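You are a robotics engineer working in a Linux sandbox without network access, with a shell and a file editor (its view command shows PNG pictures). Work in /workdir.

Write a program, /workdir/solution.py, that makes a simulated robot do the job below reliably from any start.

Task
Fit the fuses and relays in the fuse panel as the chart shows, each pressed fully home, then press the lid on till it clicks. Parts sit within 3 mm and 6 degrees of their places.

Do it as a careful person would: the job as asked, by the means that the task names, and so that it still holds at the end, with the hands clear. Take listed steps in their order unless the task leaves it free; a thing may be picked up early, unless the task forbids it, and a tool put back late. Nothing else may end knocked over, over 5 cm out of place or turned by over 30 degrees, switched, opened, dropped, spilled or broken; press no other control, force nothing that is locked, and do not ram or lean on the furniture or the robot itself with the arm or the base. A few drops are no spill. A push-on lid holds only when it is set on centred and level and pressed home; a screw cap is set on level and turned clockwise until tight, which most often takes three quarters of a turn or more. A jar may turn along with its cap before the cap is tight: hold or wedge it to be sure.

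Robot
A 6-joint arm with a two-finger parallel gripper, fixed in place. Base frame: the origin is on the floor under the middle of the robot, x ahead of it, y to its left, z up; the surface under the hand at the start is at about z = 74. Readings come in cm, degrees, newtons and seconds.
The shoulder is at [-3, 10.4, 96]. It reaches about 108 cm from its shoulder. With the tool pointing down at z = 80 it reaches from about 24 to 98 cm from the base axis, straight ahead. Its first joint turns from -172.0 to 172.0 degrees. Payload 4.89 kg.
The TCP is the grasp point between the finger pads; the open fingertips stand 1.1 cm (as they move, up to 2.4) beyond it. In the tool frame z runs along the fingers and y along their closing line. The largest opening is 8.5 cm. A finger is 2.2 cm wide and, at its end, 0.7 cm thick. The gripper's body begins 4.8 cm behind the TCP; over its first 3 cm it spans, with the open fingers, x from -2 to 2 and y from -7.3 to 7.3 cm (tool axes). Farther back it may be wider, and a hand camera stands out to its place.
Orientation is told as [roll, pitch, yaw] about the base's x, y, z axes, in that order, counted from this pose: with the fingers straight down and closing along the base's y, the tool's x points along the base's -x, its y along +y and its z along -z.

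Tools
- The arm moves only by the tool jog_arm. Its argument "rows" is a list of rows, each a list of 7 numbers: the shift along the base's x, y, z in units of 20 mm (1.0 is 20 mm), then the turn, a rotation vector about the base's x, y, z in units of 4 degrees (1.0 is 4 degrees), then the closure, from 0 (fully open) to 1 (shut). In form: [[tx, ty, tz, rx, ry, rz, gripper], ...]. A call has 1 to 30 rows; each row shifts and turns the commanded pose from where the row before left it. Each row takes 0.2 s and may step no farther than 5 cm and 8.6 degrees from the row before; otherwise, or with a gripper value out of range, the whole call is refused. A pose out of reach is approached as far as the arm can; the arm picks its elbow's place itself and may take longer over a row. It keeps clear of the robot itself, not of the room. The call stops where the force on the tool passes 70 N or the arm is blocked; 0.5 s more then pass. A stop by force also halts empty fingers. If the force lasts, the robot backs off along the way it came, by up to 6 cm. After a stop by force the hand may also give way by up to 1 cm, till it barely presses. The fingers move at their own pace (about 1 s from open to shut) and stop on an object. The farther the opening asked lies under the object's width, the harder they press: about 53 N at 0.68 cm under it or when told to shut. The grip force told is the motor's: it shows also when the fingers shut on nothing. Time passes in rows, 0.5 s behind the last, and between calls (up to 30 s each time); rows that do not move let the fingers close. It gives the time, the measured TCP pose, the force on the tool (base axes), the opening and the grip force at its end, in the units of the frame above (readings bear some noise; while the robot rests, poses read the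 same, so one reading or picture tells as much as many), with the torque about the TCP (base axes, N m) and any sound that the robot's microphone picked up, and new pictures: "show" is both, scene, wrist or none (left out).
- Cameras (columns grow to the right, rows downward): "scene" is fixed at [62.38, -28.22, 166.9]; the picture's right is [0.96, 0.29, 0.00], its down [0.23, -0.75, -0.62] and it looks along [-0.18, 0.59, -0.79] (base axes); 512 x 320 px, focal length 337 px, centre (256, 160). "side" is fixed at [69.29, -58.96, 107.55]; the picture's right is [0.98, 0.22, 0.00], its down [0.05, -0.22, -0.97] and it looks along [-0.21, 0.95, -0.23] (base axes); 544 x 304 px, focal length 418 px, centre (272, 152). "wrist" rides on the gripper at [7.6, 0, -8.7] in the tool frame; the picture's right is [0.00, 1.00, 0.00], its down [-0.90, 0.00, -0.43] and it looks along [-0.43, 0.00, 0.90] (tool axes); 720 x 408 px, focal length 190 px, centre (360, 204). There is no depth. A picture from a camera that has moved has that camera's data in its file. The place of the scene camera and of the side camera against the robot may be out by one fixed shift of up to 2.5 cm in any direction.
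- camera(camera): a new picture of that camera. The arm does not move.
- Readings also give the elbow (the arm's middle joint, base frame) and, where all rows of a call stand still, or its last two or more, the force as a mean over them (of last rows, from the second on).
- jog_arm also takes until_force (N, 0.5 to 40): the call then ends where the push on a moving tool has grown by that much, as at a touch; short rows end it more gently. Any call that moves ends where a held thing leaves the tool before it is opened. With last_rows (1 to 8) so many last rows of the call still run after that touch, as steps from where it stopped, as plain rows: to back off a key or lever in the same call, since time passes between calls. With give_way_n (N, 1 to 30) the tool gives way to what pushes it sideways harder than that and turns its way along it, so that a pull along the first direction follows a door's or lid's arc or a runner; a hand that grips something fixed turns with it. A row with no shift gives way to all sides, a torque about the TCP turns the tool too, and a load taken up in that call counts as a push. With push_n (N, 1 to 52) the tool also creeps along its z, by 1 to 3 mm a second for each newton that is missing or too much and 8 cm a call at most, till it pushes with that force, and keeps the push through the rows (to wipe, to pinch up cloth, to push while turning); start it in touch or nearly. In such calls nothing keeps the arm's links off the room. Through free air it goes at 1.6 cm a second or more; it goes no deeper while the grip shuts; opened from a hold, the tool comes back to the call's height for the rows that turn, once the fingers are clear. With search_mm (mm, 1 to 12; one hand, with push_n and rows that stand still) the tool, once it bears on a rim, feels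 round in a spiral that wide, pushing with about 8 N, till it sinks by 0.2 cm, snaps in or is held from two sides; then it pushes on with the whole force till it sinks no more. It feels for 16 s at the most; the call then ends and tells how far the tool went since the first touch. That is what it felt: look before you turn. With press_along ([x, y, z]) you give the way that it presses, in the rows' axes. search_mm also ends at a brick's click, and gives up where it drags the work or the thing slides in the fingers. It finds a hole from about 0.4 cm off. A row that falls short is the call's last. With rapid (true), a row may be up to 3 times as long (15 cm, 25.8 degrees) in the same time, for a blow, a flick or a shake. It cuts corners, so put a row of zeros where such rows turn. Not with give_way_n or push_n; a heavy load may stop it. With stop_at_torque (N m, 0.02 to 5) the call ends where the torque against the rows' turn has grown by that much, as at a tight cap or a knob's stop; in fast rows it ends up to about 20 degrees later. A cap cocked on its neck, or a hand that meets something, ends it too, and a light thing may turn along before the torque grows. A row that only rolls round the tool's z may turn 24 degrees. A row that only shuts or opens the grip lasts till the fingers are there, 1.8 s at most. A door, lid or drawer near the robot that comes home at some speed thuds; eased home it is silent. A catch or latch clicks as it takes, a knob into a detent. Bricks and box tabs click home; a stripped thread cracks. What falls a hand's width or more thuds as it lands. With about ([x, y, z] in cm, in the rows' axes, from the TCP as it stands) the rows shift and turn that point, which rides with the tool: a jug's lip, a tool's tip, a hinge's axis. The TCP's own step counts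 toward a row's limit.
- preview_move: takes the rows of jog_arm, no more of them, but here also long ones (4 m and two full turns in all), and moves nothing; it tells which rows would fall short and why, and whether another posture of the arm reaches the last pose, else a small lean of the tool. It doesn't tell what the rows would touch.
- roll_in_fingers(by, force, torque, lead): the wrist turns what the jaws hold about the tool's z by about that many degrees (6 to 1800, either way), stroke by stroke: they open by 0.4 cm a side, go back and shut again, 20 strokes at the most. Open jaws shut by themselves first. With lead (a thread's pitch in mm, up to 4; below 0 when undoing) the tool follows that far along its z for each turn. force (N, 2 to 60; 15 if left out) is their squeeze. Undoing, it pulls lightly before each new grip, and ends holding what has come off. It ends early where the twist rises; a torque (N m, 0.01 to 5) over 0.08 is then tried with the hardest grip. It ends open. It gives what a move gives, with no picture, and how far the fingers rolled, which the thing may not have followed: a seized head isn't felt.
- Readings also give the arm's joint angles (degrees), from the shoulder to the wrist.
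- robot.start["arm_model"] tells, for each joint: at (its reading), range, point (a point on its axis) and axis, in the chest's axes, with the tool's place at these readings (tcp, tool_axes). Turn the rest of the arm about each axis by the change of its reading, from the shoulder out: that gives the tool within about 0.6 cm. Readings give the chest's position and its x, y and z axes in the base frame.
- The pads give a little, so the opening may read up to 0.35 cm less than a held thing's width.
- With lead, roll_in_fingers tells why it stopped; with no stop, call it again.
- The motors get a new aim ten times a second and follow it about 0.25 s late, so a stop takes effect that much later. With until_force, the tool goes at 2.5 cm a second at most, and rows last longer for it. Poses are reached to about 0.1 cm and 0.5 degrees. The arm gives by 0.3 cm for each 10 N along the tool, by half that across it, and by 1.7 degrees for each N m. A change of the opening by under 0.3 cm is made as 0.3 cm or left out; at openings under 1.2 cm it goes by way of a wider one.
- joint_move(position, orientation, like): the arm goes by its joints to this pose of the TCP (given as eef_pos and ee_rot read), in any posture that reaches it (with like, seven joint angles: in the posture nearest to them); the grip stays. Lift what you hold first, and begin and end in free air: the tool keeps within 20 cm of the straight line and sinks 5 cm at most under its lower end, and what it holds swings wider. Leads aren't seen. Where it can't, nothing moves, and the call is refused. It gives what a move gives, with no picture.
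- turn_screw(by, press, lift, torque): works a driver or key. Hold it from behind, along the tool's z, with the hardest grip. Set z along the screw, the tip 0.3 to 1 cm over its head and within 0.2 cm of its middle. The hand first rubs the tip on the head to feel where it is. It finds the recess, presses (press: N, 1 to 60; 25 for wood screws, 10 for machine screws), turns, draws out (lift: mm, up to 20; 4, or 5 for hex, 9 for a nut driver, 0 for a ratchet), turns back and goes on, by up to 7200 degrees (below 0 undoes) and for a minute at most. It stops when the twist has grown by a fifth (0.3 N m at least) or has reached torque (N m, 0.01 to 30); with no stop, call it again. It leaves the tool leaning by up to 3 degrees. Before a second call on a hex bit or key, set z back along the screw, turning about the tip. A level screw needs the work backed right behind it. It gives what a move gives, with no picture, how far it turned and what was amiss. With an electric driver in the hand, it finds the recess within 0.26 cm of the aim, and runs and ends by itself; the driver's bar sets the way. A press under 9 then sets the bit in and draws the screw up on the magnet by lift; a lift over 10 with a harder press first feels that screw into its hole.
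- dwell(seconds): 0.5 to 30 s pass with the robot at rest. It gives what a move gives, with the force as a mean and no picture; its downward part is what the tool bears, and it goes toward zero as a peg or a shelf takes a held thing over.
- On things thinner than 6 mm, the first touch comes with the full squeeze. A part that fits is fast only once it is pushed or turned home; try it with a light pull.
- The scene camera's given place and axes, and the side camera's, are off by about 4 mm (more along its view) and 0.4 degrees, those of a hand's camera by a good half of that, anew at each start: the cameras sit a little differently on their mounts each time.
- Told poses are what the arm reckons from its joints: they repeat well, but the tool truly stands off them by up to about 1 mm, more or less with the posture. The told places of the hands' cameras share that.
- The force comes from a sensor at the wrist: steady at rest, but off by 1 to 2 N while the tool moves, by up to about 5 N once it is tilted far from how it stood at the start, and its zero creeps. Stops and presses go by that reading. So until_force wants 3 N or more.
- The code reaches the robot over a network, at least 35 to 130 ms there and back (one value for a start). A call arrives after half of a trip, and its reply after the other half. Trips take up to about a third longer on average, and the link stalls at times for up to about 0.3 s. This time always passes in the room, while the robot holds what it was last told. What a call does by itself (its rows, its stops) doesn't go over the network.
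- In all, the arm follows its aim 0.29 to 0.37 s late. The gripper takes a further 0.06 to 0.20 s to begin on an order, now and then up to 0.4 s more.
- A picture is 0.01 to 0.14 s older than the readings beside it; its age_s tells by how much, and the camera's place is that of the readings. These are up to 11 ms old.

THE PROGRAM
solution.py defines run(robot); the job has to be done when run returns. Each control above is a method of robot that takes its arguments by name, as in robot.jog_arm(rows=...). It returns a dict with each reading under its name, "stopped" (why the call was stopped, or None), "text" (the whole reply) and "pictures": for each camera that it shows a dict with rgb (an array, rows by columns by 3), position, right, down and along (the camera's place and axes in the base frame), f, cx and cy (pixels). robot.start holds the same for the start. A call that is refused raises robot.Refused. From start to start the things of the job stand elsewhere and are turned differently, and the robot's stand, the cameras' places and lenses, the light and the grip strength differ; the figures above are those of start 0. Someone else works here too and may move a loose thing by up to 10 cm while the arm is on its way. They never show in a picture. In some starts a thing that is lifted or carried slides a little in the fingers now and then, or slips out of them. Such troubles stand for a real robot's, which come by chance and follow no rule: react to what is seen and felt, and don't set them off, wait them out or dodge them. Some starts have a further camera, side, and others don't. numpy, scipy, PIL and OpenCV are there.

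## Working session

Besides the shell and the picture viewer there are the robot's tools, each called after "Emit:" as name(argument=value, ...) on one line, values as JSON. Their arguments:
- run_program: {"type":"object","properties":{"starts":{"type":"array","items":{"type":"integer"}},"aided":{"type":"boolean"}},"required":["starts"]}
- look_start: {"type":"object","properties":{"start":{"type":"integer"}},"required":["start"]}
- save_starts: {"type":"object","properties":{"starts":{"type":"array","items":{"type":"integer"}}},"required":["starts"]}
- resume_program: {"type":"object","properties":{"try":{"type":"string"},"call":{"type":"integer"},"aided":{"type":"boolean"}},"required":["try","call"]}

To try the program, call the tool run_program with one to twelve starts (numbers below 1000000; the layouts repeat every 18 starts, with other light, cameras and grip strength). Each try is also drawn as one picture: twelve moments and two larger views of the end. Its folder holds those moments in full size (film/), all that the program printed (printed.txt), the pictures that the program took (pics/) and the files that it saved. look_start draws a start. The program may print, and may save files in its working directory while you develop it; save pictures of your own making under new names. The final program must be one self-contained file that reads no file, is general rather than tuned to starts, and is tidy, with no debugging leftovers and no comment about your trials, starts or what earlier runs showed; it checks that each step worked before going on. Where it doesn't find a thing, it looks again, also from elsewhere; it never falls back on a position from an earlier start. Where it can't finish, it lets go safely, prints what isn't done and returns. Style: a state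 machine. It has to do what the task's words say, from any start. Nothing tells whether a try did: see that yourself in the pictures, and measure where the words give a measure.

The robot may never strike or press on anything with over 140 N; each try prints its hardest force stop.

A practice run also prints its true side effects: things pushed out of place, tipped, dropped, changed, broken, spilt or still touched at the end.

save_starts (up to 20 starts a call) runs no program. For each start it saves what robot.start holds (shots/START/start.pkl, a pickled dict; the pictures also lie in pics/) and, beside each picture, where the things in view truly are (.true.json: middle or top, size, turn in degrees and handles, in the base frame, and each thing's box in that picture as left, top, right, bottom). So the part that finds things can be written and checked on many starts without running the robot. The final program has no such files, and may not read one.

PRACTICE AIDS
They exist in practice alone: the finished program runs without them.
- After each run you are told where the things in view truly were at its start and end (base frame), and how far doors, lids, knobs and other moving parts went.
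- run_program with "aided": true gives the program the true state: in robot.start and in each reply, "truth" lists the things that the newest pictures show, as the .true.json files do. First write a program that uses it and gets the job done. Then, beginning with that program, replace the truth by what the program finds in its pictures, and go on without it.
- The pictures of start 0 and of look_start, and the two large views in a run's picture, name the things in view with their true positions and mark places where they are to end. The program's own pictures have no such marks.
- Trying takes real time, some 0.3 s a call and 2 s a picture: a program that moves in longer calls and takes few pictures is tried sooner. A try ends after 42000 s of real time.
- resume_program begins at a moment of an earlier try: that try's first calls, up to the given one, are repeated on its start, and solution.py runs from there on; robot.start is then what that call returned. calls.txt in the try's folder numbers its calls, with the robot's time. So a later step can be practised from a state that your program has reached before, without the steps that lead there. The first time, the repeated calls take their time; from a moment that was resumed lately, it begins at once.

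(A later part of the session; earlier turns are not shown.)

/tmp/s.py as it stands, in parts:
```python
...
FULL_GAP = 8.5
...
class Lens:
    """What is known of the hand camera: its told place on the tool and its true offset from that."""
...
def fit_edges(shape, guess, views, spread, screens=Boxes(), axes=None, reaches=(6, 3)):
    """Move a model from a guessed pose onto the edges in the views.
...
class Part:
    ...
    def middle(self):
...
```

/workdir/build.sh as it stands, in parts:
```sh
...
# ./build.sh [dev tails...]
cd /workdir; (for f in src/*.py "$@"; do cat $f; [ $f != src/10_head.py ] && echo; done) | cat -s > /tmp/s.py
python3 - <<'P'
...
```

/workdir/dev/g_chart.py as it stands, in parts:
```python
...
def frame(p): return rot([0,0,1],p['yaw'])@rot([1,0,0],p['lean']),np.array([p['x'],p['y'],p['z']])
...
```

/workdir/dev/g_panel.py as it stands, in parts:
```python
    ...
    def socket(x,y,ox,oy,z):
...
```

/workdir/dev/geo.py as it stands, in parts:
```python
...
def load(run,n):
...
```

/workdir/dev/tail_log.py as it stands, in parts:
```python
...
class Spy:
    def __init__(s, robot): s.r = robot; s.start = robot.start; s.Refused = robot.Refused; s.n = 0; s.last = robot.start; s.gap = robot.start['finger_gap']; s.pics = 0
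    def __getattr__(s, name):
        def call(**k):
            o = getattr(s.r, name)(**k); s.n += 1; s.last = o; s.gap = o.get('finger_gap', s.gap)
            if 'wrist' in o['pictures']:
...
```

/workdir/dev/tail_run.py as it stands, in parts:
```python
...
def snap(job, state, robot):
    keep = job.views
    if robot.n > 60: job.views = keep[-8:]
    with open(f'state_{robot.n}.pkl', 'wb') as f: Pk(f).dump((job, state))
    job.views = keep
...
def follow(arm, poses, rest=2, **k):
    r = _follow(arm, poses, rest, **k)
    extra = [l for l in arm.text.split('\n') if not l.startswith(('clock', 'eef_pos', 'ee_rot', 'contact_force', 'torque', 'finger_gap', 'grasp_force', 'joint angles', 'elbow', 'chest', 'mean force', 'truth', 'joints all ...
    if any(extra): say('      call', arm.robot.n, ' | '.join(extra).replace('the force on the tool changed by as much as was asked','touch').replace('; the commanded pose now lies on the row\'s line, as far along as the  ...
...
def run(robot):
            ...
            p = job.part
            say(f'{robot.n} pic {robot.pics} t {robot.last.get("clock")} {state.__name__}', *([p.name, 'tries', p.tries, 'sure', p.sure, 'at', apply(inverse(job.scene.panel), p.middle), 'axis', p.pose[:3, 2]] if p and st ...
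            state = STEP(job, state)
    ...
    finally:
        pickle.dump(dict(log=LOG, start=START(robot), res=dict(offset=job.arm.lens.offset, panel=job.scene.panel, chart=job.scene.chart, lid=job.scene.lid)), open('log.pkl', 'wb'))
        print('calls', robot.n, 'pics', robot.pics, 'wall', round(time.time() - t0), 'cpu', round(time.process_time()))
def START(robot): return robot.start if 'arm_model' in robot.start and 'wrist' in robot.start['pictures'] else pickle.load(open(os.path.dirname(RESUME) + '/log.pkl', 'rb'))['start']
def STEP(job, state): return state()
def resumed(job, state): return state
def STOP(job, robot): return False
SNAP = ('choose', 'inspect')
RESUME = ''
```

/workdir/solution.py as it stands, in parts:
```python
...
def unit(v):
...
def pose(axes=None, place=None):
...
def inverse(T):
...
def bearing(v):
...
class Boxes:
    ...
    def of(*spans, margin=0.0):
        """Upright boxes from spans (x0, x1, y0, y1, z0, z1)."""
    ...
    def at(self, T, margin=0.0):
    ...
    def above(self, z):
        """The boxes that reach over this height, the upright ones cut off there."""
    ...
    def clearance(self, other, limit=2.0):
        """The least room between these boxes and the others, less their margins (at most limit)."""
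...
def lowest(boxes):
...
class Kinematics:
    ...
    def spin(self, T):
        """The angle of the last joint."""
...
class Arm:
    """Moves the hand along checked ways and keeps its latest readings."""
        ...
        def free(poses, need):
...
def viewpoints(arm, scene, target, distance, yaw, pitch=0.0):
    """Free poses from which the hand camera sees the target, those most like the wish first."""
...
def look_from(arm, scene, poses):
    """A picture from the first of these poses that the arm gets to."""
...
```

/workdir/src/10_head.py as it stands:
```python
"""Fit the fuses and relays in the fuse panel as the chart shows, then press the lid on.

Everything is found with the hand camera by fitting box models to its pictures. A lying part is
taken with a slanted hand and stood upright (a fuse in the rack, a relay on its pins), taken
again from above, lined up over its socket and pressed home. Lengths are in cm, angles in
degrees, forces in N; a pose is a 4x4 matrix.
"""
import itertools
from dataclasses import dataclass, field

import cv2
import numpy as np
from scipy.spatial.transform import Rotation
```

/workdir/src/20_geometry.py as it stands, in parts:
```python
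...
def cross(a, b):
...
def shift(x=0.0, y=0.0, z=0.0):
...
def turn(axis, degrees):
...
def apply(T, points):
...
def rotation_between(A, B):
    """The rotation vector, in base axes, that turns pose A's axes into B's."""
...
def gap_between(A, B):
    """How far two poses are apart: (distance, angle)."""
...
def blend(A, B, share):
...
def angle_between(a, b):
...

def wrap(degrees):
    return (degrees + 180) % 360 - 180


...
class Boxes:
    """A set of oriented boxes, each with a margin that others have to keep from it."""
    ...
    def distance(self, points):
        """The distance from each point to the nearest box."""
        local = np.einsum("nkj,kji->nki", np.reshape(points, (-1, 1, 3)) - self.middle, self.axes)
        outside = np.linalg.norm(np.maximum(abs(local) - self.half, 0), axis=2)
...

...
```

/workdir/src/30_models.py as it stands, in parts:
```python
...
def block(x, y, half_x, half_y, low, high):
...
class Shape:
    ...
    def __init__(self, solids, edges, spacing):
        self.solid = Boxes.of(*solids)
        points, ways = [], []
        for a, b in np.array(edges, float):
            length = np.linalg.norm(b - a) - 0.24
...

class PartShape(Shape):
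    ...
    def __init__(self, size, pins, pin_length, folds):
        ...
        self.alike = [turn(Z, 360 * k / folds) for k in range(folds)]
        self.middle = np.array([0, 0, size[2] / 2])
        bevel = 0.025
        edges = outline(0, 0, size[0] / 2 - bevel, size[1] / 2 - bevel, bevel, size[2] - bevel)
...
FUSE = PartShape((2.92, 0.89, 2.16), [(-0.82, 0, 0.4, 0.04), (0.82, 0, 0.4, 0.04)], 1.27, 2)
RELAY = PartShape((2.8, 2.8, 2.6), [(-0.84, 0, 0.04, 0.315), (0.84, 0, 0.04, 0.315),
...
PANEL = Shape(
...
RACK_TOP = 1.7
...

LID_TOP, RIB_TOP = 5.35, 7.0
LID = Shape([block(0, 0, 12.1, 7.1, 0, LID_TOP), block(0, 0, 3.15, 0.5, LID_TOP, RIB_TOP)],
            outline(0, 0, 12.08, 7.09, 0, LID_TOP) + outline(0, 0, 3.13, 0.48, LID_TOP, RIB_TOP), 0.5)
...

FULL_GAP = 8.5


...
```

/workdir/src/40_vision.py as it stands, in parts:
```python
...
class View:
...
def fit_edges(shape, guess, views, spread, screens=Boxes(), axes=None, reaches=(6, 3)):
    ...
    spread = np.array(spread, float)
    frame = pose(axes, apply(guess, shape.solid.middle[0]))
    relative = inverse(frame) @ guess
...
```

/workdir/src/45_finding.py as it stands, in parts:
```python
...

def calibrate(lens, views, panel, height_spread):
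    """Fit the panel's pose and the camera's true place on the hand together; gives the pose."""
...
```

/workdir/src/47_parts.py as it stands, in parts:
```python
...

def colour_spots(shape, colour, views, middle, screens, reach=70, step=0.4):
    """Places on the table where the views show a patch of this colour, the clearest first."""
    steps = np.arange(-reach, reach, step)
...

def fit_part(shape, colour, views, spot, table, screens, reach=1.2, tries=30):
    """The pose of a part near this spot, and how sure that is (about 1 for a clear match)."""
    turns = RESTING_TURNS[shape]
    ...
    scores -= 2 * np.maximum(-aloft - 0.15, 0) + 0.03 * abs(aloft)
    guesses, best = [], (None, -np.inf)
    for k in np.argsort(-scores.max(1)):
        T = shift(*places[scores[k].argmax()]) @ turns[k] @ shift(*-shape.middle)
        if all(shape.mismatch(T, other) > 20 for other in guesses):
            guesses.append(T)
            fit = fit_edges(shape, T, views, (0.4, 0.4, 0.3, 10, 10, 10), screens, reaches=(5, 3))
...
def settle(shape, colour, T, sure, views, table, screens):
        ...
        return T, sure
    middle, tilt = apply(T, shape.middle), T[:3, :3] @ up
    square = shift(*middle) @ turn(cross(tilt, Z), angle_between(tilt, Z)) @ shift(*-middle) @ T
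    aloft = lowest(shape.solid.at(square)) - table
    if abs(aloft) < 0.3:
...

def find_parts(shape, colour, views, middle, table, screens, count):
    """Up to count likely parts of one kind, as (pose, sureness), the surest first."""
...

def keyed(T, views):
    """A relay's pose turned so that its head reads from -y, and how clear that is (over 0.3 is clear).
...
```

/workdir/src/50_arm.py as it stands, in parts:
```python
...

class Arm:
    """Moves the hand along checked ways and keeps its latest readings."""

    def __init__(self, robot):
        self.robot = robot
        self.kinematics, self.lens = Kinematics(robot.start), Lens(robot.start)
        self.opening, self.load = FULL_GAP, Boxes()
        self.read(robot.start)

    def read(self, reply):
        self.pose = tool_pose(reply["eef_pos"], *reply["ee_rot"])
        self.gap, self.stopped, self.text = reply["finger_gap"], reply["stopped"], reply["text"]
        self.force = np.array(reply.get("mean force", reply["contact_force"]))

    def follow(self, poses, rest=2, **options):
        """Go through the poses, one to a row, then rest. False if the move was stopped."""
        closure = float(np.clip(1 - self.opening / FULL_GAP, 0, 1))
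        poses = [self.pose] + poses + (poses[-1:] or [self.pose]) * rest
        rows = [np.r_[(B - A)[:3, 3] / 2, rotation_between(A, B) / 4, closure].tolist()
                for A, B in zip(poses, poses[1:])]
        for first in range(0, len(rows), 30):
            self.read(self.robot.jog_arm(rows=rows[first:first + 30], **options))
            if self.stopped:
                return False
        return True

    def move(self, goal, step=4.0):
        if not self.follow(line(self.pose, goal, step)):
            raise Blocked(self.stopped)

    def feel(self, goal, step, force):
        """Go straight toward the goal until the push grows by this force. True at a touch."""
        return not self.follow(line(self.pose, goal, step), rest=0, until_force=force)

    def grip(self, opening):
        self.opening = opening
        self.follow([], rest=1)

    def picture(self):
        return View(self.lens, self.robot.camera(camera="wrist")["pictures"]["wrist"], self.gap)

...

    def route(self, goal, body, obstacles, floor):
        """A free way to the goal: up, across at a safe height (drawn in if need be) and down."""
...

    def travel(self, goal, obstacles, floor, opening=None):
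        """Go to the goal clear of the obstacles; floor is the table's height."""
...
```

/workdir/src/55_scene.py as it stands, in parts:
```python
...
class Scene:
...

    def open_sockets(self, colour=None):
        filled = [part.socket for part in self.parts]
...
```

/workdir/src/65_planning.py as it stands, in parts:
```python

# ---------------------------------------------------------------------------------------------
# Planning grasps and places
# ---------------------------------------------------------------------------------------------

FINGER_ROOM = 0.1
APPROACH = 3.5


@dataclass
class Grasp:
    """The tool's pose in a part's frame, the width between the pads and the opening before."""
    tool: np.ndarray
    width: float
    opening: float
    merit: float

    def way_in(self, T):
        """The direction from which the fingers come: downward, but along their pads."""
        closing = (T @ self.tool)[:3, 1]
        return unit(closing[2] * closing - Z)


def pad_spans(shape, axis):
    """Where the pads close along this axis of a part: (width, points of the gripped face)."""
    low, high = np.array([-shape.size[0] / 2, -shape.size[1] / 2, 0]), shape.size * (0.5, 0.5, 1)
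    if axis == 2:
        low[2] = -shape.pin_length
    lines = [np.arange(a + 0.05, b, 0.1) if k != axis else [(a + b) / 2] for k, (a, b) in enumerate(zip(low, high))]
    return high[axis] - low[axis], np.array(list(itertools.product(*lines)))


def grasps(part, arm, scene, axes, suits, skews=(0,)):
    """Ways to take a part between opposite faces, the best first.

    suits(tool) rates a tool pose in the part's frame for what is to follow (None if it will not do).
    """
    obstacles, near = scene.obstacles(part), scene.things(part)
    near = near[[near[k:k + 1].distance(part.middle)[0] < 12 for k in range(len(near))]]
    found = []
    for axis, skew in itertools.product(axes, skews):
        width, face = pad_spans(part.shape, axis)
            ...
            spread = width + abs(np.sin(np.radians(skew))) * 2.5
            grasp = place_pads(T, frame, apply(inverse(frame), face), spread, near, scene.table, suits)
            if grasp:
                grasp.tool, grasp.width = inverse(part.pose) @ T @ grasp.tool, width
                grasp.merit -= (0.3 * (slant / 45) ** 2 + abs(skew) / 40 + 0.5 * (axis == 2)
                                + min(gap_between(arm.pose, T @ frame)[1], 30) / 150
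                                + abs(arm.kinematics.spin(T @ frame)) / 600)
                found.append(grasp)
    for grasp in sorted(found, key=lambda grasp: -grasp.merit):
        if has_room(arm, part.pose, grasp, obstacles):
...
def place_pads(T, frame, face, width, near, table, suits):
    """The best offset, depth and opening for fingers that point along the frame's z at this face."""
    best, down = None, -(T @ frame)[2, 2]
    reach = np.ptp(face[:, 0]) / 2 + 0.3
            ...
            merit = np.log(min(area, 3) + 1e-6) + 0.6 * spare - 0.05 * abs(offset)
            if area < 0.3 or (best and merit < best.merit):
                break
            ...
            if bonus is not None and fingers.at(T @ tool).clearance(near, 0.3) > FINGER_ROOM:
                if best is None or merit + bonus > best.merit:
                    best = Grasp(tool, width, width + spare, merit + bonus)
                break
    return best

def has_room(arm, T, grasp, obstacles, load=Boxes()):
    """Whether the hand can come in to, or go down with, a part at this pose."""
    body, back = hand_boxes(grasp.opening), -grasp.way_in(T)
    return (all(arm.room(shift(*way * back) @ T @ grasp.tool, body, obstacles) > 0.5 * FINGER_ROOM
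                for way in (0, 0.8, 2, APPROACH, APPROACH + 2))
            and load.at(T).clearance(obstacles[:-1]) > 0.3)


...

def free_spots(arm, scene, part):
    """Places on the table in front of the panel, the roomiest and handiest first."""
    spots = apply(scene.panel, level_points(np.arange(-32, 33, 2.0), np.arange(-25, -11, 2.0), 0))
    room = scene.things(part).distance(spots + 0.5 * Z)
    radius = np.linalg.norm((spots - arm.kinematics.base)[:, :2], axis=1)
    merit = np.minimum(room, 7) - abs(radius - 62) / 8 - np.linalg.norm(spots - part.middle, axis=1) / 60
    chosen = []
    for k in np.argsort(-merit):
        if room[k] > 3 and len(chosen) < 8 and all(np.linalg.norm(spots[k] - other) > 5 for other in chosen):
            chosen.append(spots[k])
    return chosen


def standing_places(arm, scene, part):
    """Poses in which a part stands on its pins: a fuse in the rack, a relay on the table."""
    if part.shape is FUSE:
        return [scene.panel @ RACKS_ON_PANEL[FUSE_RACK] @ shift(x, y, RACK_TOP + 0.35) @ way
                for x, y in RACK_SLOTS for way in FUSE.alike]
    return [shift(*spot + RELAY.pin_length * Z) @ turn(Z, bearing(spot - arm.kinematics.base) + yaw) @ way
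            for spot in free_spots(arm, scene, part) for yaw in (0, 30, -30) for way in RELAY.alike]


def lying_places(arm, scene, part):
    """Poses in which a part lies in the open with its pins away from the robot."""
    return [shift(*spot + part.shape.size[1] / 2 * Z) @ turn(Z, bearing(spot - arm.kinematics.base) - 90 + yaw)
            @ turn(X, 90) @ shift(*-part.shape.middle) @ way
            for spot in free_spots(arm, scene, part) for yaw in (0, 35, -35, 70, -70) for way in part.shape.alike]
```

View /workdir/start0/pics/000_scene.png

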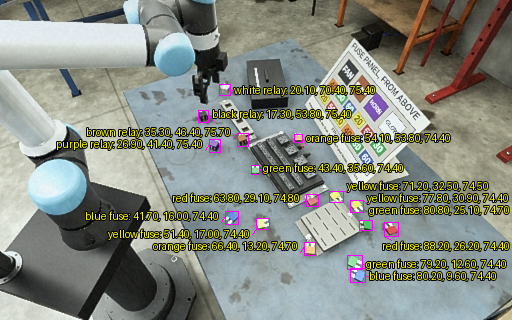

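```bash
cd /workdir && cat runs/009_start0/trace.txt | cut -c1-260 | head -120; cat runs/011_start0/trace.txt | cut -c1-400; ls runs/009_start0 | head -50; ls shots
```

```text
0 pic 0 t 0.0 overview
6 pic 3 t None calibrate
20 pic 10 t None read_chart
22 pic 11 t None survey
38 pic 19 t None choose
38 pic 19 t None inspect red fuse tries 0 sure 0.97 at [15.66  0.19  0.61] axis [ 0.69 -0.7  -0.18]
40 pic 20 t None take red fuse tries 0 sure 0.96 at [15.63  0.19  0.62] axis [ 0.7  -0.69 -0.2 ]
49 pic 22 t None lay red fuse tries 0 sure 0.96 at [15.64  0.21  0.62] axis [ 0.7  -0.69 -0.18]
55 pic 23 t 126.1 inspect red fuse tries 0 sure 0.96 at [ 31.96 -19.     0.31] axis [-0.78 -0.63  0.  ]
57 pic 24 t None take red fuse tries 0 sure 0.93 at [ 31.9  -19.06   0.46] axis [-0.78 -0.62  0.  ]
66 pic 26 t None stand red fuse tries 0 sure 0.8 at [ 31.9  -19.07   0.45] axis [-0.78 -0.62 -0.  ]
    line up [-0.08  0.14] [ 0.25 -0.71  0.4 ] [-0.01  0.02  0.1 ] 0.77
    line up [-0.06  0.3 ] [ 3.08 -2.73 -0.61] [ 0.02 -0.06 -0.  ] 0.77
    line up [-0.11 -0.28] [-2.99  3.05  0.24] [ 0.03 -0.06 -0.01] 0.76
      call 74 stopped in row 8: touch [-0.3  0.4 -0.7]
    rack True [-0.12 -0.05  1.12] [-0.3  0.4 -0.7]
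76 pic 29 t 162.4 inspect red fuse tries 0 sure 0.8 at [20.79 -5.19  4.24] axis [0.03 0.04 1.  ]
82 pic 32 t None choose
82 pic 32 t None inspect green fuse tries 0 sure 0.89 at [-3.41 -9.92  0.44] axis [ 0.32 -0.95  0.  ]
84 pic 33 t None take green fuse tries 0 sure 0.95 at [-3.43 -9.95  0.44] axis [ 0.3  -0.95  0.  ]
93 pic 35 t None lay green fuse tries 0 sure 0.96 at [-3.43 -9.93  0.44] axis [ 0.31 -0.95  0.  ]
      call 97 stopped in row 11: touch [-0.3  0.6  1.2]
100 pic 36 t 209.8 inspect green fuse tries 0 sure 0.96 at [ 32.01 -19.     0.51] axis [-1.   -0.07 -0.  ]
102 pic 37 t None take green fuse tries 0 sure 0.9 at [ 31.97 -19.11   0.46] axis [-1.   -0.08 -0.  ]
111 pic 39 t None stand green fuse tries 0 sure 0.78 at [ 31.95 -19.11   0.45] axis [-1.   -0.08 -0.  ]
    line up [-0.13  0.12] [ 1.27 -0.31  0.07] [ 0.03 -0.05 -0.04] 0.7
    line up [-0.02  0.19] [ 2.21 -1.78 -0.25] [ 0.02 -0.04 -0.03] 0.64
    line up [-0.09 -0.18] [-1.87  2.45 -0.07] [ 0.05 -0.06 -0.03] 0.61
      call 119 stopped in row 9: touch [-0.7  0.6 -1.1]
    rack True [-0.1  -0.09  1.05] [-0.7  0.6 -1.1]
121 pic 42 t 244.7 inspect green fuse tries 0 sure 0.78 at [20.85 -5.21  4.15] axis [0.03 0.02 1.  ]
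127 pic 45 t None choose
127 pic 45 t None inspect brown relay tries 0 sure 0.85 at [-16.76  -7.77   1.59] axis [ 0.61 -0.79 -0.04]
129 pic 46 t None take brown relay tries 0 sure 0.82 at [-16.71  -7.76   1.54] axis [ 0.58 -0.82  0.  ]
138 pic 48 t None stand brown relay tries 0 sure 0.76 at [-16.76  -7.75   1.57] axis [ 0.6  -0.8  -0.04]
      call 142 stopped in row 10: touch [-1.   0.7 -1. ]
145 pic 49 t 296.3 inspect brown relay tries 0 sure 0.76 at [ 32.02 -19.01   2.49] axis [-0. -0.  1.]
147 pic 50 t None take brown relay tries 0 sure 0.75 at [ 31.88 -19.02   2.46] axis [-0.  0.  1.]
156 pic 52 t None insert brown relay tries 0 sure 0.82 at [ 31.96 -18.98   2.36] axis [-0.02  0.02  1.  ]
    line up [-0.02 -0.1 ] [-0.05 -0.16  0.04] [ 0.04 -0.01 -0.02] 0.83
    line up [-0.08  0.06] [ 0.09 -0.25 -0.07] [ 0.02 -0.02 -0.02] 0.83
    line up [-0.05 -0.11] [-0.22  0.28 -0.42] [ 0.05 -0.01 -0.02] 0.84
   mark 165
      call 166 stopped in row 15: touch [-1.3  3.9 -0.9]
    insert 4 True [-0.04  0.1   0.99] [-1.53  3.55  0.78] ["joints allow a turn about the tool's z of: [280.0, -70.0]", 'chest position: [-0.01, 0.01, 96.01]', 'chest axes: [[1.0, 0.0, 0.0], [0.0, 1.0, -0.0001], [0.0, 0.0001, 1.0]]']
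      call 168 stopped in row 10: touch [-0.8  0.8  0.2]
    insert 10 True [-0.01  0.1   0.81] [-1.63  2.51  0.71] ["joints allow a turn about the tool's z of: [280.0, -70.0]", 'chest position: [-0.01, 0.01, 96.01]', 'chest axes: [[1.0, 0.0, 0.0], [0.0, 1.0, -0.0001], [0.0, 0.0001, 1.0]]']
      call 170 stopped in row 17: touch [-0.9  0.6  0.8]
    insert 20 True [-0.02  0.09  0.51] [-1.19  2.81  0.66] ["joints allow a turn about the tool's z of: [280.0, -70.0]", 'chest position: [-0.01, 0.01, 96.01]', 'chest axes: [[1.0, 0.0, 0.0], [0.0, 1.0, -0.0001], [0.0, 0.0001, 1.0]]']
      call 172 heard: snap | stopped in row 26: touch | stopped in row 26: the force on the tool changed by as much as was asked; the commanded pose now lies on the row's line, as far along as the tool got [-1.7 -0.3  4.7]
    insert 35 True [-0.02  0.1   0.01] [-1.92  2.16  4.53] ["joints allow a turn about the tool's z of: [270.0, -70.0]", 'chest position: [-0.02, 0.0, 96.01]', 'chest axes: [[1.0, 0.0, 0.0001], [0.0, 1.0, 0.0], [-0.0001, 0.0, 1.0]]']
176 pic 55 t 357.4 choose
176 pic 55 t 357.4 inspect yellow fuse tries 0 sure 0.82 at [17.29  7.73  0.45] axis [-0.74  0.67 -0.  ]
178 pic 56 t None take yellow fuse tries 0 sure 0.88 at [17.23  7.71  0.45] axis [-0.75  0.66 -0.  ]
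187 pic 58 t None lay yellow fuse tries 0 sure 0.88 at [17.22  7.72  0.45] axis [-0.75  0.67 -0.  ]
193 pic 59 t 392.7 inspect yellow fuse tries 0 sure 0.88 at [ 32.03 -19.02   0.32] axis [-1.   -0.07  0.  ]
195 pic 60 t None take yellow fuse tries 0 sure 0.96 at [ 31.96 -19.09   0.46] axis [-1.   -0.07 -0.  ]
204 pic 62 t None stand yellow fuse tries 0 sure 0.89 at [ 31.97 -19.08   0.42] axis [-1.   -0.07 -0.02]
    line up [-0.01 -0.26] [-7.36  8.62 -0.09] [-0.    0.01  0.07] 0.58
    line up [-0.01 -0.35] [-1.1   0.52 -1.14] [0.02 0.   0.02] 0.67
    line up [-0.14 -0.1 ] [ 0.14  0.13 -0.4 ] [ 0.   -0.02  0.04] 0.61
      call 212 stopped in row 4: touch [-1.9  0.5 -0.9]
    rack True [-0.08  0.02  0.91] [-1.9  0.5 -0.9]
214 pic 65 t 423.8 inspect yellow fuse tries 0 sure 0.89 at [20.73 -5.16  4.08] axis [ 0. -0.  1.]
220 pic 68 t None choose
220 pic 68 t None inspect orange fuse tries 0 sure 0.91 at [-8.69 10.53  0.44] axis [ 0.31 -0.95 -0.  ]
222 pic 69 t None take orange fuse tries 0 sure 0.96 at [-8.74 10.51  0.44] axis [ 0.3  -0.95  0.  ]
      call 168 the tool went since the first touch: [0.04, 0.23, -0.54] | stopped in row 3: it sank and bears again, or is held from two sides; the commanded pose is now the measured one [-2.45  0.53 10.35]
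off (0, 0) [ 0.02 -0.03  1.27] [-0.08  0.12  0.34] [-2.45  0.53 10.35] 7.9 stopped in row 3: it sank and bears again, or is held from two sides; the commanded pose is now the measured one [-0.03, -0.09, -0.03] 2.81
  rest [-0.07  0.12  0.34] [-5.93 -0.26  2.68]
  in hand [-0.03 -0.02  3.32] 2.81
      call 174 the tool went since the first touch: [-0.1, 0.14, -1.16] | heard: snap | stopped in row 3: it sank and bears again, or is held from two sides; the commanded pose is now the measured one [-1.74  0.08 14.43]
off (0.15, 0) [0.22 0.06 1.3 ] [-0.01  0.07 -0.01] [-1.74  0.08 14.43] 5.4 stopped in row 3: it sank and bears again, or is held from two sides; the commanded pose is now the measured one [0.21, -0.13, -0.01] 2.81
  rest [-0.01  0.07 -0.01] [-3.49 -2.27  5.48]
      call 176 heard: pop [-1.33  0.5  -0.14]
  in hand [-0.02 -0.01  3.31] 2.81
      call 180 the tool went since the first touch: [0.06, 0.27, -1.16] | heard: snap | stopped in row 3: it sank and bears again, or is held from two sides; the commanded pose is now the measured one [-1.74  0.02 14.5 ]
off (0.2, -0.2) [ 0.14 -0.15  1.33] [-0.02  0.07 -0.02] [-1.74  0.02 14.5 ] 5.7 stopped in row 3: it sank and bears again, or is held from two sides; the commanded pose is now the measured one [0.0, -0.13, -0.03] 2.81
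  rest [-0.02  0.07 -0.02] [-3.35 -1.12  5.37]
      call 182 heard: pop [-1.28  0.11 -0.26]
  in hand [-0.05 -0.01  3.25] 2.81
      call 186 the tool went since the first touch: [0.0, -0.01, -0.52] | stopped in row 3: it sank and bears again, or is held from two sides; the commanded pose is now the measured one [-2.34 -0.83 10.03]
off (0, 0.15) [-0.1   0.15  1.26] [-0.    0.1   0.45] [-2.34 -0.83 10.03] 13.5 stopped in row 3: it sank and bears again, or is held from two sides; the commanded pose is now the measured one [0.01, -0.14, 0.0] 2.81
  rest [-0.    0.1   0.45] [-0.53  0.15  1.28]
  in hand [-0.01 -0.01  3.3 ] 2.81
      call 192 the tool went since the first touch: [0.16, -0.27, -1.59] | heard: snap | stopped in row 3: it sank and bears again, or is held from two sides; the commanded pose is now the measured one [-1.86 -0.25 20.43]
off (-0.3, 0.1) [-0.28  0.09  1.28] [-0.03  0.09 -0.46] [-1.86 -0.25 20.43] 7.8 stopped in row 3: it sank and bears again, or is held from two sides; the commanded pose is now the measured one [0.15, -0.26, -0.03] 2.81
  rest [-0.03  0.09 -0.46] [-3.96 -0.88  6.19]
      call 194 heard: pop [-1.42  0.23 -0.08]
  in hand [ 0.01 -0.02  2.92] 2.81
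calls.txt
film
film.png
log.pkl
pics
printed.txt
solution.py
state_100.pkl
state_121.pkl
state_127.pkl
state_145.pkl
state_165.pkl
state_176.pkl
state_193.pkl
state_214.pkl
state_220.pkl
state_38.pkl
state_55.pkl
state_76.pkl
state_82.pkl
trace.txt
0
1
10
11
12
13
14
15
16
17
2
3
4
5
6
7
8
9
```

```bash
cd /workdir && python3 - <<'P'
import re
def sub(f, a, b, n=1):
    s=open(f).read(); assert s.count(a)>=1, (f,a); open(f,'w').write(s.replace(a,b) if n==0 else s.replace(a,b,n))

sub('src/10_head.py','import itertools\nfrom dataclasses import dataclass, field\n','import itertools\nfrom collections import Counter\nfrom dataclasses import dataclass\n')

# ---- arm
s=open('src/50_arm.py').read()
a=s.index('class Arm:'); b=s.index('    def picture(self):')
s=s[:a]+'''class Arm:
    """Moves the hand along checked ways and keeps its latest readings.

    pose is where the tool is measured to be, aim is where it was last sent.
    """

    def __init__(self, robot):
        self.robot = robot
        self.kinematics, self.lens = Kinematics(robot.start), Lens(robot.start)
        self.opening, self.load, self.sounds = FULL_GAP, Boxes(), ""
        self.read(robot.start)
        self.aim = self.pose

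    def read(self, reply):
        self.pose = tool_pose(reply["eef_pos"], *reply["ee_rot"])
        self.gap, self.stopped = reply["finger_gap"], reply["stopped"]
        self.force = np.array(reply.get("mean force", reply["contact_force"]))
        self.sounds += str(reply.get("heard", ""))

    @property
    def clicked(self):
        return "snap" in self.sounds or "click" in self.sounds

    def follow(self, poses, rest=2, **options):
        """Go through the poses, one to a row, then rest. False if the move was stopped."""
        closure = float(np.clip(1 - self.opening / FULL_GAP, 0, 1))
        poses = [self.aim] + poses + (poses[-1:] or [self.aim]) * rest
        rows = [np.r_[(B - A)[:3, 3] / 2, rotation_between(A, B) / 4, closure].tolist()
                for A, B in zip(poses, poses[1:])]
        for first in range(0, len(rows), 30):
            self.aim = self.pose
            self.read(self.robot.jog_arm(rows=rows[first:first + 30], **options))
            if self.stopped:
                break
        distance, angle = gap_between(poses[-1], self.pose)
        self.aim = self.pose if self.stopped or distance > 0.4 or angle > 1.5 else blend(poses[-1], self.pose, 0.25)
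        return not self.stopped

    def move(self, goal, step=4.0):
        if not self.follow(line(self.aim, goal, step)):
            raise Blocked(self.stopped)

    def rise(self, height, step=1.0):
        self.move(shift(z=height) @ self.aim, step)

    def feel(self, goal, step, force):
        """Go straight toward the goal until the push grows by this force. True at a touch."""
        return not self.follow(line(self.aim, goal, step), rest=0, until_force=force)

    def seek(self, force, width):
        """Press straight down, feeling round in a spiral for the way in."""
        self.follow([], rest=3, push_n=force, search_mm=10 * width, press_along=[0, 0, -1])
        self.aim = self.pose

    def grip(self, opening):
        self.opening = opening
        self.follow([], rest=1)

'''+s[b:]
a=s.index('    def route('); b=s.index('    def travel(')
s=s[:a]+s[a:b].replace('self.pose','self.aim')+s[b:]
open('src/50_arm.py','w').write(s)

# ---- parts
sub('src/47_parts.py','''def fit_part(shape, colour, views, spot, table, screens, reach=1.2, tries=30):
    """The pose of a part near this spot, and how sure that is (about 1 for a clear match)."""''','''def fit_part(shape, colour, views, spot, table, screens, hint=None, reach=1.2, tries=30):
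    """The pose of a part near this spot, and how sure that is (about 1 for a clear match)."""''')
sub('src/47_parts.py','''    guesses, best = [], (None, -np.inf)
''','''    guesses, best = [], (None, -np.inf)
    if hint is not None:
        fit = fit_edges(shape, hint, views, (0.3, 0.3, 0.2, 3, 3, 5), screens, reaches=(5, 3))
        best = fit.pose, sureness(shape, colour, fit, views, screens) + 0.03
''')
s=open('src/47_parts.py').read()
a=s.index('def find_parts('); b=s.index('def keyed(')
s=s[:a]+'''def find_parts(shape, colour, views, middle, reach, levels, screens, count):
    """Likely parts of one kind within reach of a place on the table, as (pose, sureness), the surest first.

    Levels above 0 look for parts that lie on top of the screens.
    """
    found = []
    for level in levels:
        spots = colour_spots(shape, colour, views, middle + level * Z, screens, reach)
        for spot in spots[(screens.distance(spots) < 1.5) | (level == 0)][:count + 4]:
            near = best_views(views, spot, screens)
            if near:
                found.append(fit_part(shape, colour, near, spot, middle[2], screens, tries=10))
    return sorted(found, key=lambda pair: -pair[1])


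def fit_held(shape, colour, guess, view):
    """The pose of a part in the fingers, where it was gripped unless it has clearly slid; and how sure that is."""
    def fitted(start, spread, reaches, bonus=0.0):
        fit = fit_edges(shape, start, [view], spread, axes=view.tool[:3, :3], reaches=reaches)
        return fit.pose, sureness(shape, colour, fit, [view], Boxes()) + bonus

    fits = [fitted(guess, (0.1, 0.04, 0.1, 0.3, 0.2, 0.3), (4, 3), 0.12)]
    closing = view.tool[:3, 1]
    for slide in (0, 0.4, 0.8):
        start = shift(*slide * (closing[2] * closing - Z)) @ guess
        fits += [fitted(start, (0.3, 0.04, 0.3, 0.3, 0.2, 0.3), (8, 4), 0.08),
                 fitted(start, (0.3, 0.06, 0.3, 2, 8, 2), (8, 4))]
    return max(fits, key=lambda pair: pair[1])


'''+s[b:]
s=s.replace('def colour_spots(shape, colour, views, middle, screens, reach=70, step=0.4):\n    """Places on the table where','def colour_spots(shape, colour, views, middle, screens, reach, step=0.4):\n    """Places level with middle where')
open('src/47_parts.py','w').write(s)

# geometry helper
sub('src/20_geometry.py','''def wrap(degrees):''','''def align(a, b, about):
    """The least turn about a point that brings direction a onto b."""
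    return shift(*about) @ turn(cross(a, b), angle_between(a, b)) @ shift(*-about)


def wrap(degrees):''')
sub('src/47_parts.py','''    middle, tilt = apply(T, shape.middle), T[:3, :3] @ up
    square = shift(*middle) @ turn(cross(tilt, Z), angle_between(tilt, Z)) @ shift(*-middle) @ T
''','''    square = align(T[:3, :3] @ up, Z, apply(T, shape.middle)) @ T
''')
sub('src/20_geometry.py','''        local = np.einsum("nkj,kji->nki", np.reshape(points, (-1, 1, 3)) - self.middle, self.axes)''','''        local = np.einsum("nkj,kji->nki", np.reshape(points, (-1, 3))[:, None] - self.middle, self.axes)''')
P
grep -n "heard" -r runs/009_start0/calls.txt | head -3; python3 - <<'P'
import pickle
d=pickle.load(open('/workdir/shots/0/start.pkl','rb')); print([k for k in d])
P
```

```text
['stopped', 'text', 'clock', 'eef_pos', 'ee_rot', 'contact_force', 'torque', 'finger_gap', 'grasp_force', 'joint angles', 'elbow', 'chest position', 'chest axes', 'pictures', 'arm_model']
```

```bash
cd /workdir && cat dev/t_plan.py dev/data.py | head -80; python3 - <<'P'
import json,glob
for k in range(18):
    f=glob.glob(f'/workdir/shots/{k}/**/*scene.true.json',recursive=True)[0]
    t=json.load(open(f)); t=t if isinstance(t,list) else t.get('things',t)
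    print(k,[ (x['name'],x.get('centre',x.get('top')),x.get('yaw')) for x in t if 'fuse' not in x['name'].split()[-1] and 'relay' not in x['name'].split()[-1]], len(t))
P
```

```text
from data import *
import collections
class FakeRobot:
    def __init__(s,st): s.start=st
def scenes():
    try: return pickle.load(open('scenes.pkl','rb'))
    except Exception: pass
    out=[]
    for name,sc,V,P in cases():
        scr=sc.fixtures()+LID.solid.at(sc.lid); parts=[]
        for th,vs in P:
            sh,T0=true_pose(th); col=th['name'].split()[0]; spot=np.array(th['centre']); spot[2]=sc.table+0.7*sh.size[1]
            parts.append((sh is FUSE,col,fit_part(sh,col,vs,spot,sc.table,scr)[0]))
        out.append((name,sc.panel,sc.chart,sc.lid,parts))
    pickle.dump(out,open('scenes.pkl','wb')); return out
def make(rec):
    name,panel,chart,lid,parts=rec
    sc=Scene(); sc.panel,sc.chart,sc.lid=panel,chart,lid; sc.table=panel[2,3]; sc.parts=[Part(FUSE if f else RELAY,c,T) for f,c,T in parts]
    return name,sc,Arm(FakeRobot(pickle.load(open(f'/workdir/shots/{name}/start.pkl','rb'))))
if __name__=='__main__':
  cnt=collections.Counter()
  for rec in scenes():
    name,sc,arm=make(rec); t=time.time(); out=[]
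    for p in sc.parts:
        ax=(0,1)
        g=next(grasps(p,arm,sc,ax,suits_standing(p.shape)),None); k='B'
        if g is None: g=next(grasps(p,arm,sc,ax,lambda t:0),None); k='C'
        if g is None: g=next(grasps(p,arm,sc,(2,),lambda t:0),None); k='L'
        if g is None: g=next(grasps(p,arm,sc,(0,1,2),lambda t:0,(-15,15,-28,28)),None); k='S'
        if g is None: k='-'
        cnt[k]+=1
        out.append(p.colour[:3]+':'+k+('' if g is None else '%.1f'%g.merit)+(str(apply(inverse(sc.panel),p.middle)[:2].round()) if k in 'LS-' else ''))
    print(name,'%.0fs'%(time.time()-t),' '.join(out))
  print(cnt)
from lib import *
RUNS=sorted(glob.glob('/workdir/runs/00[67]_start*'))
def cases(runs=RUNS):
    for r in runs:
        d,lens,V=load_run(r); sc=Scene(); res=d['res']; sc.panel,sc.chart,sc.lid=res['panel'],res['chart'],res['lid']; sc.table=sc.panel[2,3]
        seen={}
        for v in V:
            for th in v.truth or []: seen[th['name'],tuple(th['centre'])]=th
        things=sorted(seen.values(), key=lambda th: apply(inverse(sc.panel), th['centre'])[0])
        C=[v for v in V if v.tag.startswith('close')]
        yield r.split('start')[1],sc,V,[(th,C[2*k:2*k+2]) for k,th in enumerate(things)]
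0 [] 16
1 [] 16
2 [] 16
3 [] 16
4 [] 16
5 [] 16
6 [] 16
7 [] 16
8 [] 16
9 [] 16
10 [] 16
11 [] 16
12 [] 16
13 [] 16
14 [] 16
15 [] 16
16 [] 16
17 [] 16
```

```bash
cd /workdir && python3 - <<'P'
def sub(f, a, b, n=1):
    s=open(f).read(); assert s.count(a)>=1, (f,a); open(f,'w').write(s.replace(a,b) if n==0 else s.replace(a,b,n))
sub('src/30_models.py','''        self.solid = Boxes.of(*solids)
        points, ways''','''        self.solid = Boxes.of(*solids)
        self.middle = self.solid.middle[0]
        points, ways''')
sub('src/30_models.py','''        self.middle = np.array([0, 0, size[2] / 2])
''','')
sub('src/40_vision.py','apply(guess, shape.solid.middle[0])','apply(guess, shape.middle)')
sub('src/30_models.py','LID_TOP, RIB_TOP = 5.35, 7.0\n','LID_TOP, RIB_TOP, RIB_SIZE = 5.35, 7.0, (6.3, 1.0)\n')
sub('src/30_models.py','FULL_GAP = 8.5\n','NAMES = {FUSE: "fuse", RELAY: "relay", LID: "lid"}\nFULL_GAP = 8.5\n')

sub('src/45_finding.py','''def calibrate(''','''def lid_facing(T, views):
    """The lid's pose turned so that its lettering is on the half toward -y."""
    ink = np.zeros(2)
    for view, (half, side) in itertools.product(views, enumerate((-1, 1))):
        face = apply(T, np.stack(np.meshgrid(np.arange(-9, 9, 0.2), side * np.arange(1.5, 6, 0.2), [LID_TOP]), -1))[:, :, 0]
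        grey = view.sample(view.rgb, view.project(face)).mean(2)
        shown = view.shows(face).reshape(grey.shape)
        ink[half] += (abs(grey - cv2.blur(grey, (7, 7))) * shown).sum() / (shown.sum() + 100)
    return T @ turn(Z, 180 * ink.argmax())


def calibrate(''')

open('src/55_scene.py','w').write('''
# ---------------------------------------------------------------------------------------------
# What is known of the scene
# ---------------------------------------------------------------------------------------------

TABLE_ABOUT = 74.0


@dataclass(eq=False)
class Part:
    """A loose thing: a fuse, a relay or the lid."""
    shape: Shape
    colour: str
    pose: np.ndarray
    sure: float
    socket: int = None
    moves: int = 0
    setbacks: int = 0

    @property
    def name(self):
        return f"{self.colour} {NAMES[self.shape]}"

    @property
    def middle(self):
        return apply(self.pose, self.shape.middle)


class Scene:
    def __init__(self):
        self.table = TABLE_ABOUT
        self.panel = self.chart = self.lid = None
        self.parts, self.mistaken = [], []
        self.bumps = Boxes()
        self.wanted = [None] * len(SOCKETS)

    def seat(self, socket):
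        """The pose of a part that is home in this socket."""
        _, x, y = SOCKETS[socket]
        return self.panel @ shift(x, y, SOCKET_FLOOR)

    def open_sockets(self, colour=None):
        filled = [part.socket for part in self.parts]
        return [k for k, wanted in enumerate(self.wanted) if k not in filled and colour in (None, wanted)]

    def lacking(self, colour):
        """How many parts of this colour are still to be found."""
        return self.wanted.count(colour) - sum(part.colour == colour for part in self.parts)

    def is_new(self, place, without=None):
        """Whether no known part lies at this place."""
        return all(np.linalg.norm(place - part.middle) > 1.2 for part in self.parts if part is not without)

    def fixtures(self):
        boxes = PANEL.solid.at(self.panel)
        for rack, relative in RACKS_ON_PANEL.items():
            boxes += rack.solid.at(self.panel @ relative)
        if self.chart is not None:
            boxes += CHART.solid.at(self.chart, 0.8) + CHART_LEG.at(self.chart @ inverse(CHART_FACE), 0.8)
        return boxes

    def loose_things(self, without=None):
        boxes = Boxes()
        for part in self.parts + [self.lid]:
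            if part is not None and part is not without:
                boxes += part.shape.solid.at(part.pose, 0.3 if part is self.lid else 0.0)
        return boxes

    def things(self, without=None):
        """Everything that stands on the table, but for one part."""
        return self.fixtures() + self.loose_things(without)

    def obstacles(self, without=None):
        return self.things(without) + self.bumps + Boxes.of((-200, 200, -200, 200, self.table - 50, self.table))
''')

s=open('src/65_planning.py').read()
a=s.index('@dataclass'); b=s.index('def pad_spans')
s=s[:a]+'''@dataclass
class Grasp:
    """A way to hold a part, told in the part's frame.

    The pads close along one of its axes on a width, with middle halfway between them.
    """
    tool: np.ndarray
    axis: int
    middle: np.ndarray
    width: float
    opening: float
    merit: float = 0.0

    def way_in(self, T):
        """The direction from which the fingers come: downward, but along their pads."""
        closing = (T @ self.tool)[:3, 1]
        return unit(closing[2] * closing - Z)

    def squared(self, tool):
        """This grasp made from that tool pose, once the pads have squared and centred the part."""
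        tool = align(tool[:3, 1], np.eye(3)[self.axis] * np.sign(tool[self.axis, 1]), self.middle) @ tool
        return replace(self, tool=tool @ shift(y=apply(inverse(tool), self.middle)[1]))


'''+s[b:]
s=s.replace('''            grasp = place_pads(T, frame, apply(inverse(frame), face), spread, near, scene.table, suits)
            if grasp:
                grasp.tool, grasp.width = inverse(part.pose) @ T @ grasp.tool, width
                grasp.merit -= (0.3 * (slant / 45) ** 2 + abs(skew) / 40 + 0.5 * (axis == 2)
                                + min(gap_between(arm.pose, T @ frame)[1], 30) / 150
                                + abs(arm.kinematics.spin(T @ frame)) / 600)
                found.append(grasp)
''','''            merit, tool, opening = place_pads(T, frame, apply(inverse(frame), face), spread, near, scene.table, suits)
            if tool is not None:
                merit -= (0.3 * (slant / 45) ** 2 + abs(skew) / 40 + 0.5 * (axis == 2)
                          + min(gap_between(arm.pose, T @ frame)[1], 30) / 150
                          + abs(arm.kinematics.spin(T @ frame)) / 600)
                found.append(Grasp(inverse(part.pose) @ T @ tool, axis, face.mean(0), width, opening, merit))
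''')
s=s.replace('''    """The best offset, depth and opening for fingers that point along the frame's z at this face."""
    best, down = None,''','''    """The best (merit, tool pose, opening) for fingers that point along the frame's z at this face."""
    best, down = (-np.inf, None, None),''')
s=s.replace('''if area < 0.3 or (best and merit < best.merit):''','''if area < 0.3 or merit < best[0]:''')
s=s.replace('''                if best is None or merit + bonus > best.merit:
                    best = Grasp(tool, width, width + spare, merit + bonus)
''','''                if merit + bonus > best[0]:
                    best = merit + bonus, tool, width + spare
''')
s=s.replace('''def has_room(arm, T, grasp, obstacles, load=Boxes()):
    """Whether the hand can come in to, or go down with, a part at this pose."""
    body, back = hand_boxes(grasp.opening), -grasp.way_in(T)
    return (all(arm.room(shift(*way * back) @ T @ grasp.tool, body, obstacles) > 0.5 * FINGER_ROOM
                for way in (0, 0.8, 2, APPROACH, APPROACH + 2))
            and load.at(T).clearance(obstacles[:-1]) > 0.3)
''','''def lid_grasps():
    """Ways to take the lid by its rib, the most upright first."""
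    for lean, axis in sorted(itertools.product(range(-32, 33, 8), (1, 0)), key=lambda way: abs(way[0]) - 18 * way[1]):
        width, closing = RIB_SIZE[axis], np.eye(3)[axis]
        tips = shift(z=LID_TOP + 0.25 + 1.1 * abs(np.sin(np.radians(lean)))) @ turn(closing, lean)
        for y in (closing, -closing):
            tool = tips @ pose(np.transpose([cross(y, -Z), y, -Z])) @ shift(z=-tip_length(width))
            yield Grasp(tool, axis, RIB_TOP * Z, width, min(width + 2.5, FULL_GAP))


def has_room(arm, T, grasp, obstacles):
    """Whether the hand can come in to, or go down with, a part at this pose."""
    body, back = hand_boxes(grasp.opening), -grasp.way_in(T)
    return all(arm.room(shift(*way * back) @ T @ grasp.tool, body, obstacles) > 0.5 * FINGER_ROOM
               for way in (0, 0.8, 2, APPROACH, APPROACH + 2))


def free_place(arm, scene, part, grasp, places):
    """The first of these poses at which the hand can put the part down (None if there is none)."""
    obstacles = scene.obstacles(part)
    letting_go = replace(grasp, opening=grasp.width + RELEASE)
    for T in places:
        hand = T @ grasp.tool
        if (hand[2, 2] < -0.45 and abs(arm.kinematics.spin(hand)) < 160
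                and has_room(arm, shift(z=0.1) @ T, letting_go, obstacles)):
            return T
''')
s=s.replace('APPROACH = 3.5\n','APPROACH = 3.5\nRELEASE = 0.8\n')
a=s.index('def free_spots(')
s=s[:a]+'''def free_spots(arm, scene, part):
    """Places on the table in front of the panel, the roomiest and handiest first."""
    spots = apply(scene.panel, level_points(np.arange(-32, 33, 2.0), np.arange(-25, -11, 2.0), 0))
    room = scene.obstacles(part)[:-1].distance(spots + 0.5 * Z)
    radius = np.linalg.norm((spots - arm.kinematics.base)[:, :2], axis=1)
    away = np.linalg.norm(spots - part.middle, axis=1)
    merit = np.minimum(room, 7) - abs(radius - 62) / 8 - away / 25 - 3 * (away < 6) * (part.moves > 2)
    chosen = []
    for k in np.argsort(-merit):
        if room[k] > 3 and len(chosen) < 8 and all(np.linalg.norm(spots[k] - other) > 5 for other in chosen):
            chosen.append(spots[k])
    return chosen


def standing_places(arm, scene, part):
    """Poses in which a part stands on its pins: a fuse in the rack, a relay on the table."""
    if part.shape is RELAY:
        return [shift(*spot + RELAY.pin_length * Z) @ turn(Z, bearing(spot - arm.kinematics.base) + yaw) @ way
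                for spot in free_spots(arm, scene, part) for yaw in (0, 30, -30) for way in RELAY.alike]
    slots = [scene.panel @ RACKS_ON_PANEL[FUSE_RACK] @ shift(x, y, RACK_TOP + 0.35) for x, y in RACK_SLOTS]
    others = scene.loose_things(part)
    return [T @ way for T in np.roll(slots, -part.setbacks, axis=0) if others.distance(T[:3, 3])[0] > 2.5
            for way in FUSE.alike]


def lying_places(arm, scene, part):
    """Poses in which a part lies with its pins away from the robot and room for a slanted hand at its head."""
    obstacles, body = scene.obstacles(part), hand_boxes(part.shape.size[0] + 1.2)
    for spot, yaw in itertools.product(free_spots(arm, scene, part), (0, 35, -35, 70, -70)):
        heading = bearing(spot - arm.kinematics.base) + yaw
        if arm.room(tool_pose(spot + 1.4 * Z, 0, -45, heading) @ shift(z=-2.3), body, obstacles) > 0.1:
            for way in part.shape.alike:
                yield (shift(*spot + part.shape.size[1] / 2 * Z) @ turn(Z, heading - 90) @ turn(X, 90)
                       @ shift(*-part.shape.middle) @ way)


def socket_places(scene, part):
    """The seats that are open to a part, with the socket of each; a fuse fits either way round."""
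    ways = FUSE.alike if part.shape is FUSE else [np.eye(4)]
    return [scene.seat(socket) @ way for socket in scene.open_sockets(part.colour) for way in ways]
'''
s=s.replace('"""The seats that are open to a part, with the socket of each; a fuse fits either way round."""','"""The seats that are open to a part; a fuse fits either way round."""')
open('src/65_planning.py','w').write(s)
sub('src/10_head.py','import dataclass\n','import dataclass, replace\n')
sub('src/55_scene.py','''    def open_sockets(''','''    def socket_at(self, T):
        return min(range(len(SOCKETS)), key=lambda socket: gap_between(self.seat(socket), T)[0])

    def open_sockets(''')

open('src/70_job.py','w').write('''
# ---------------------------------------------------------------------------------------------
# The job, as a state machine: each state does one step, checks it and names the next state
# ---------------------------------------------------------------------------------------------

SURE = 0.55
SQUEEZE = 0.7
ALMOST_HOME = 0.2


class Stuck(Exception):
    """The job cannot go on."""


class Job:
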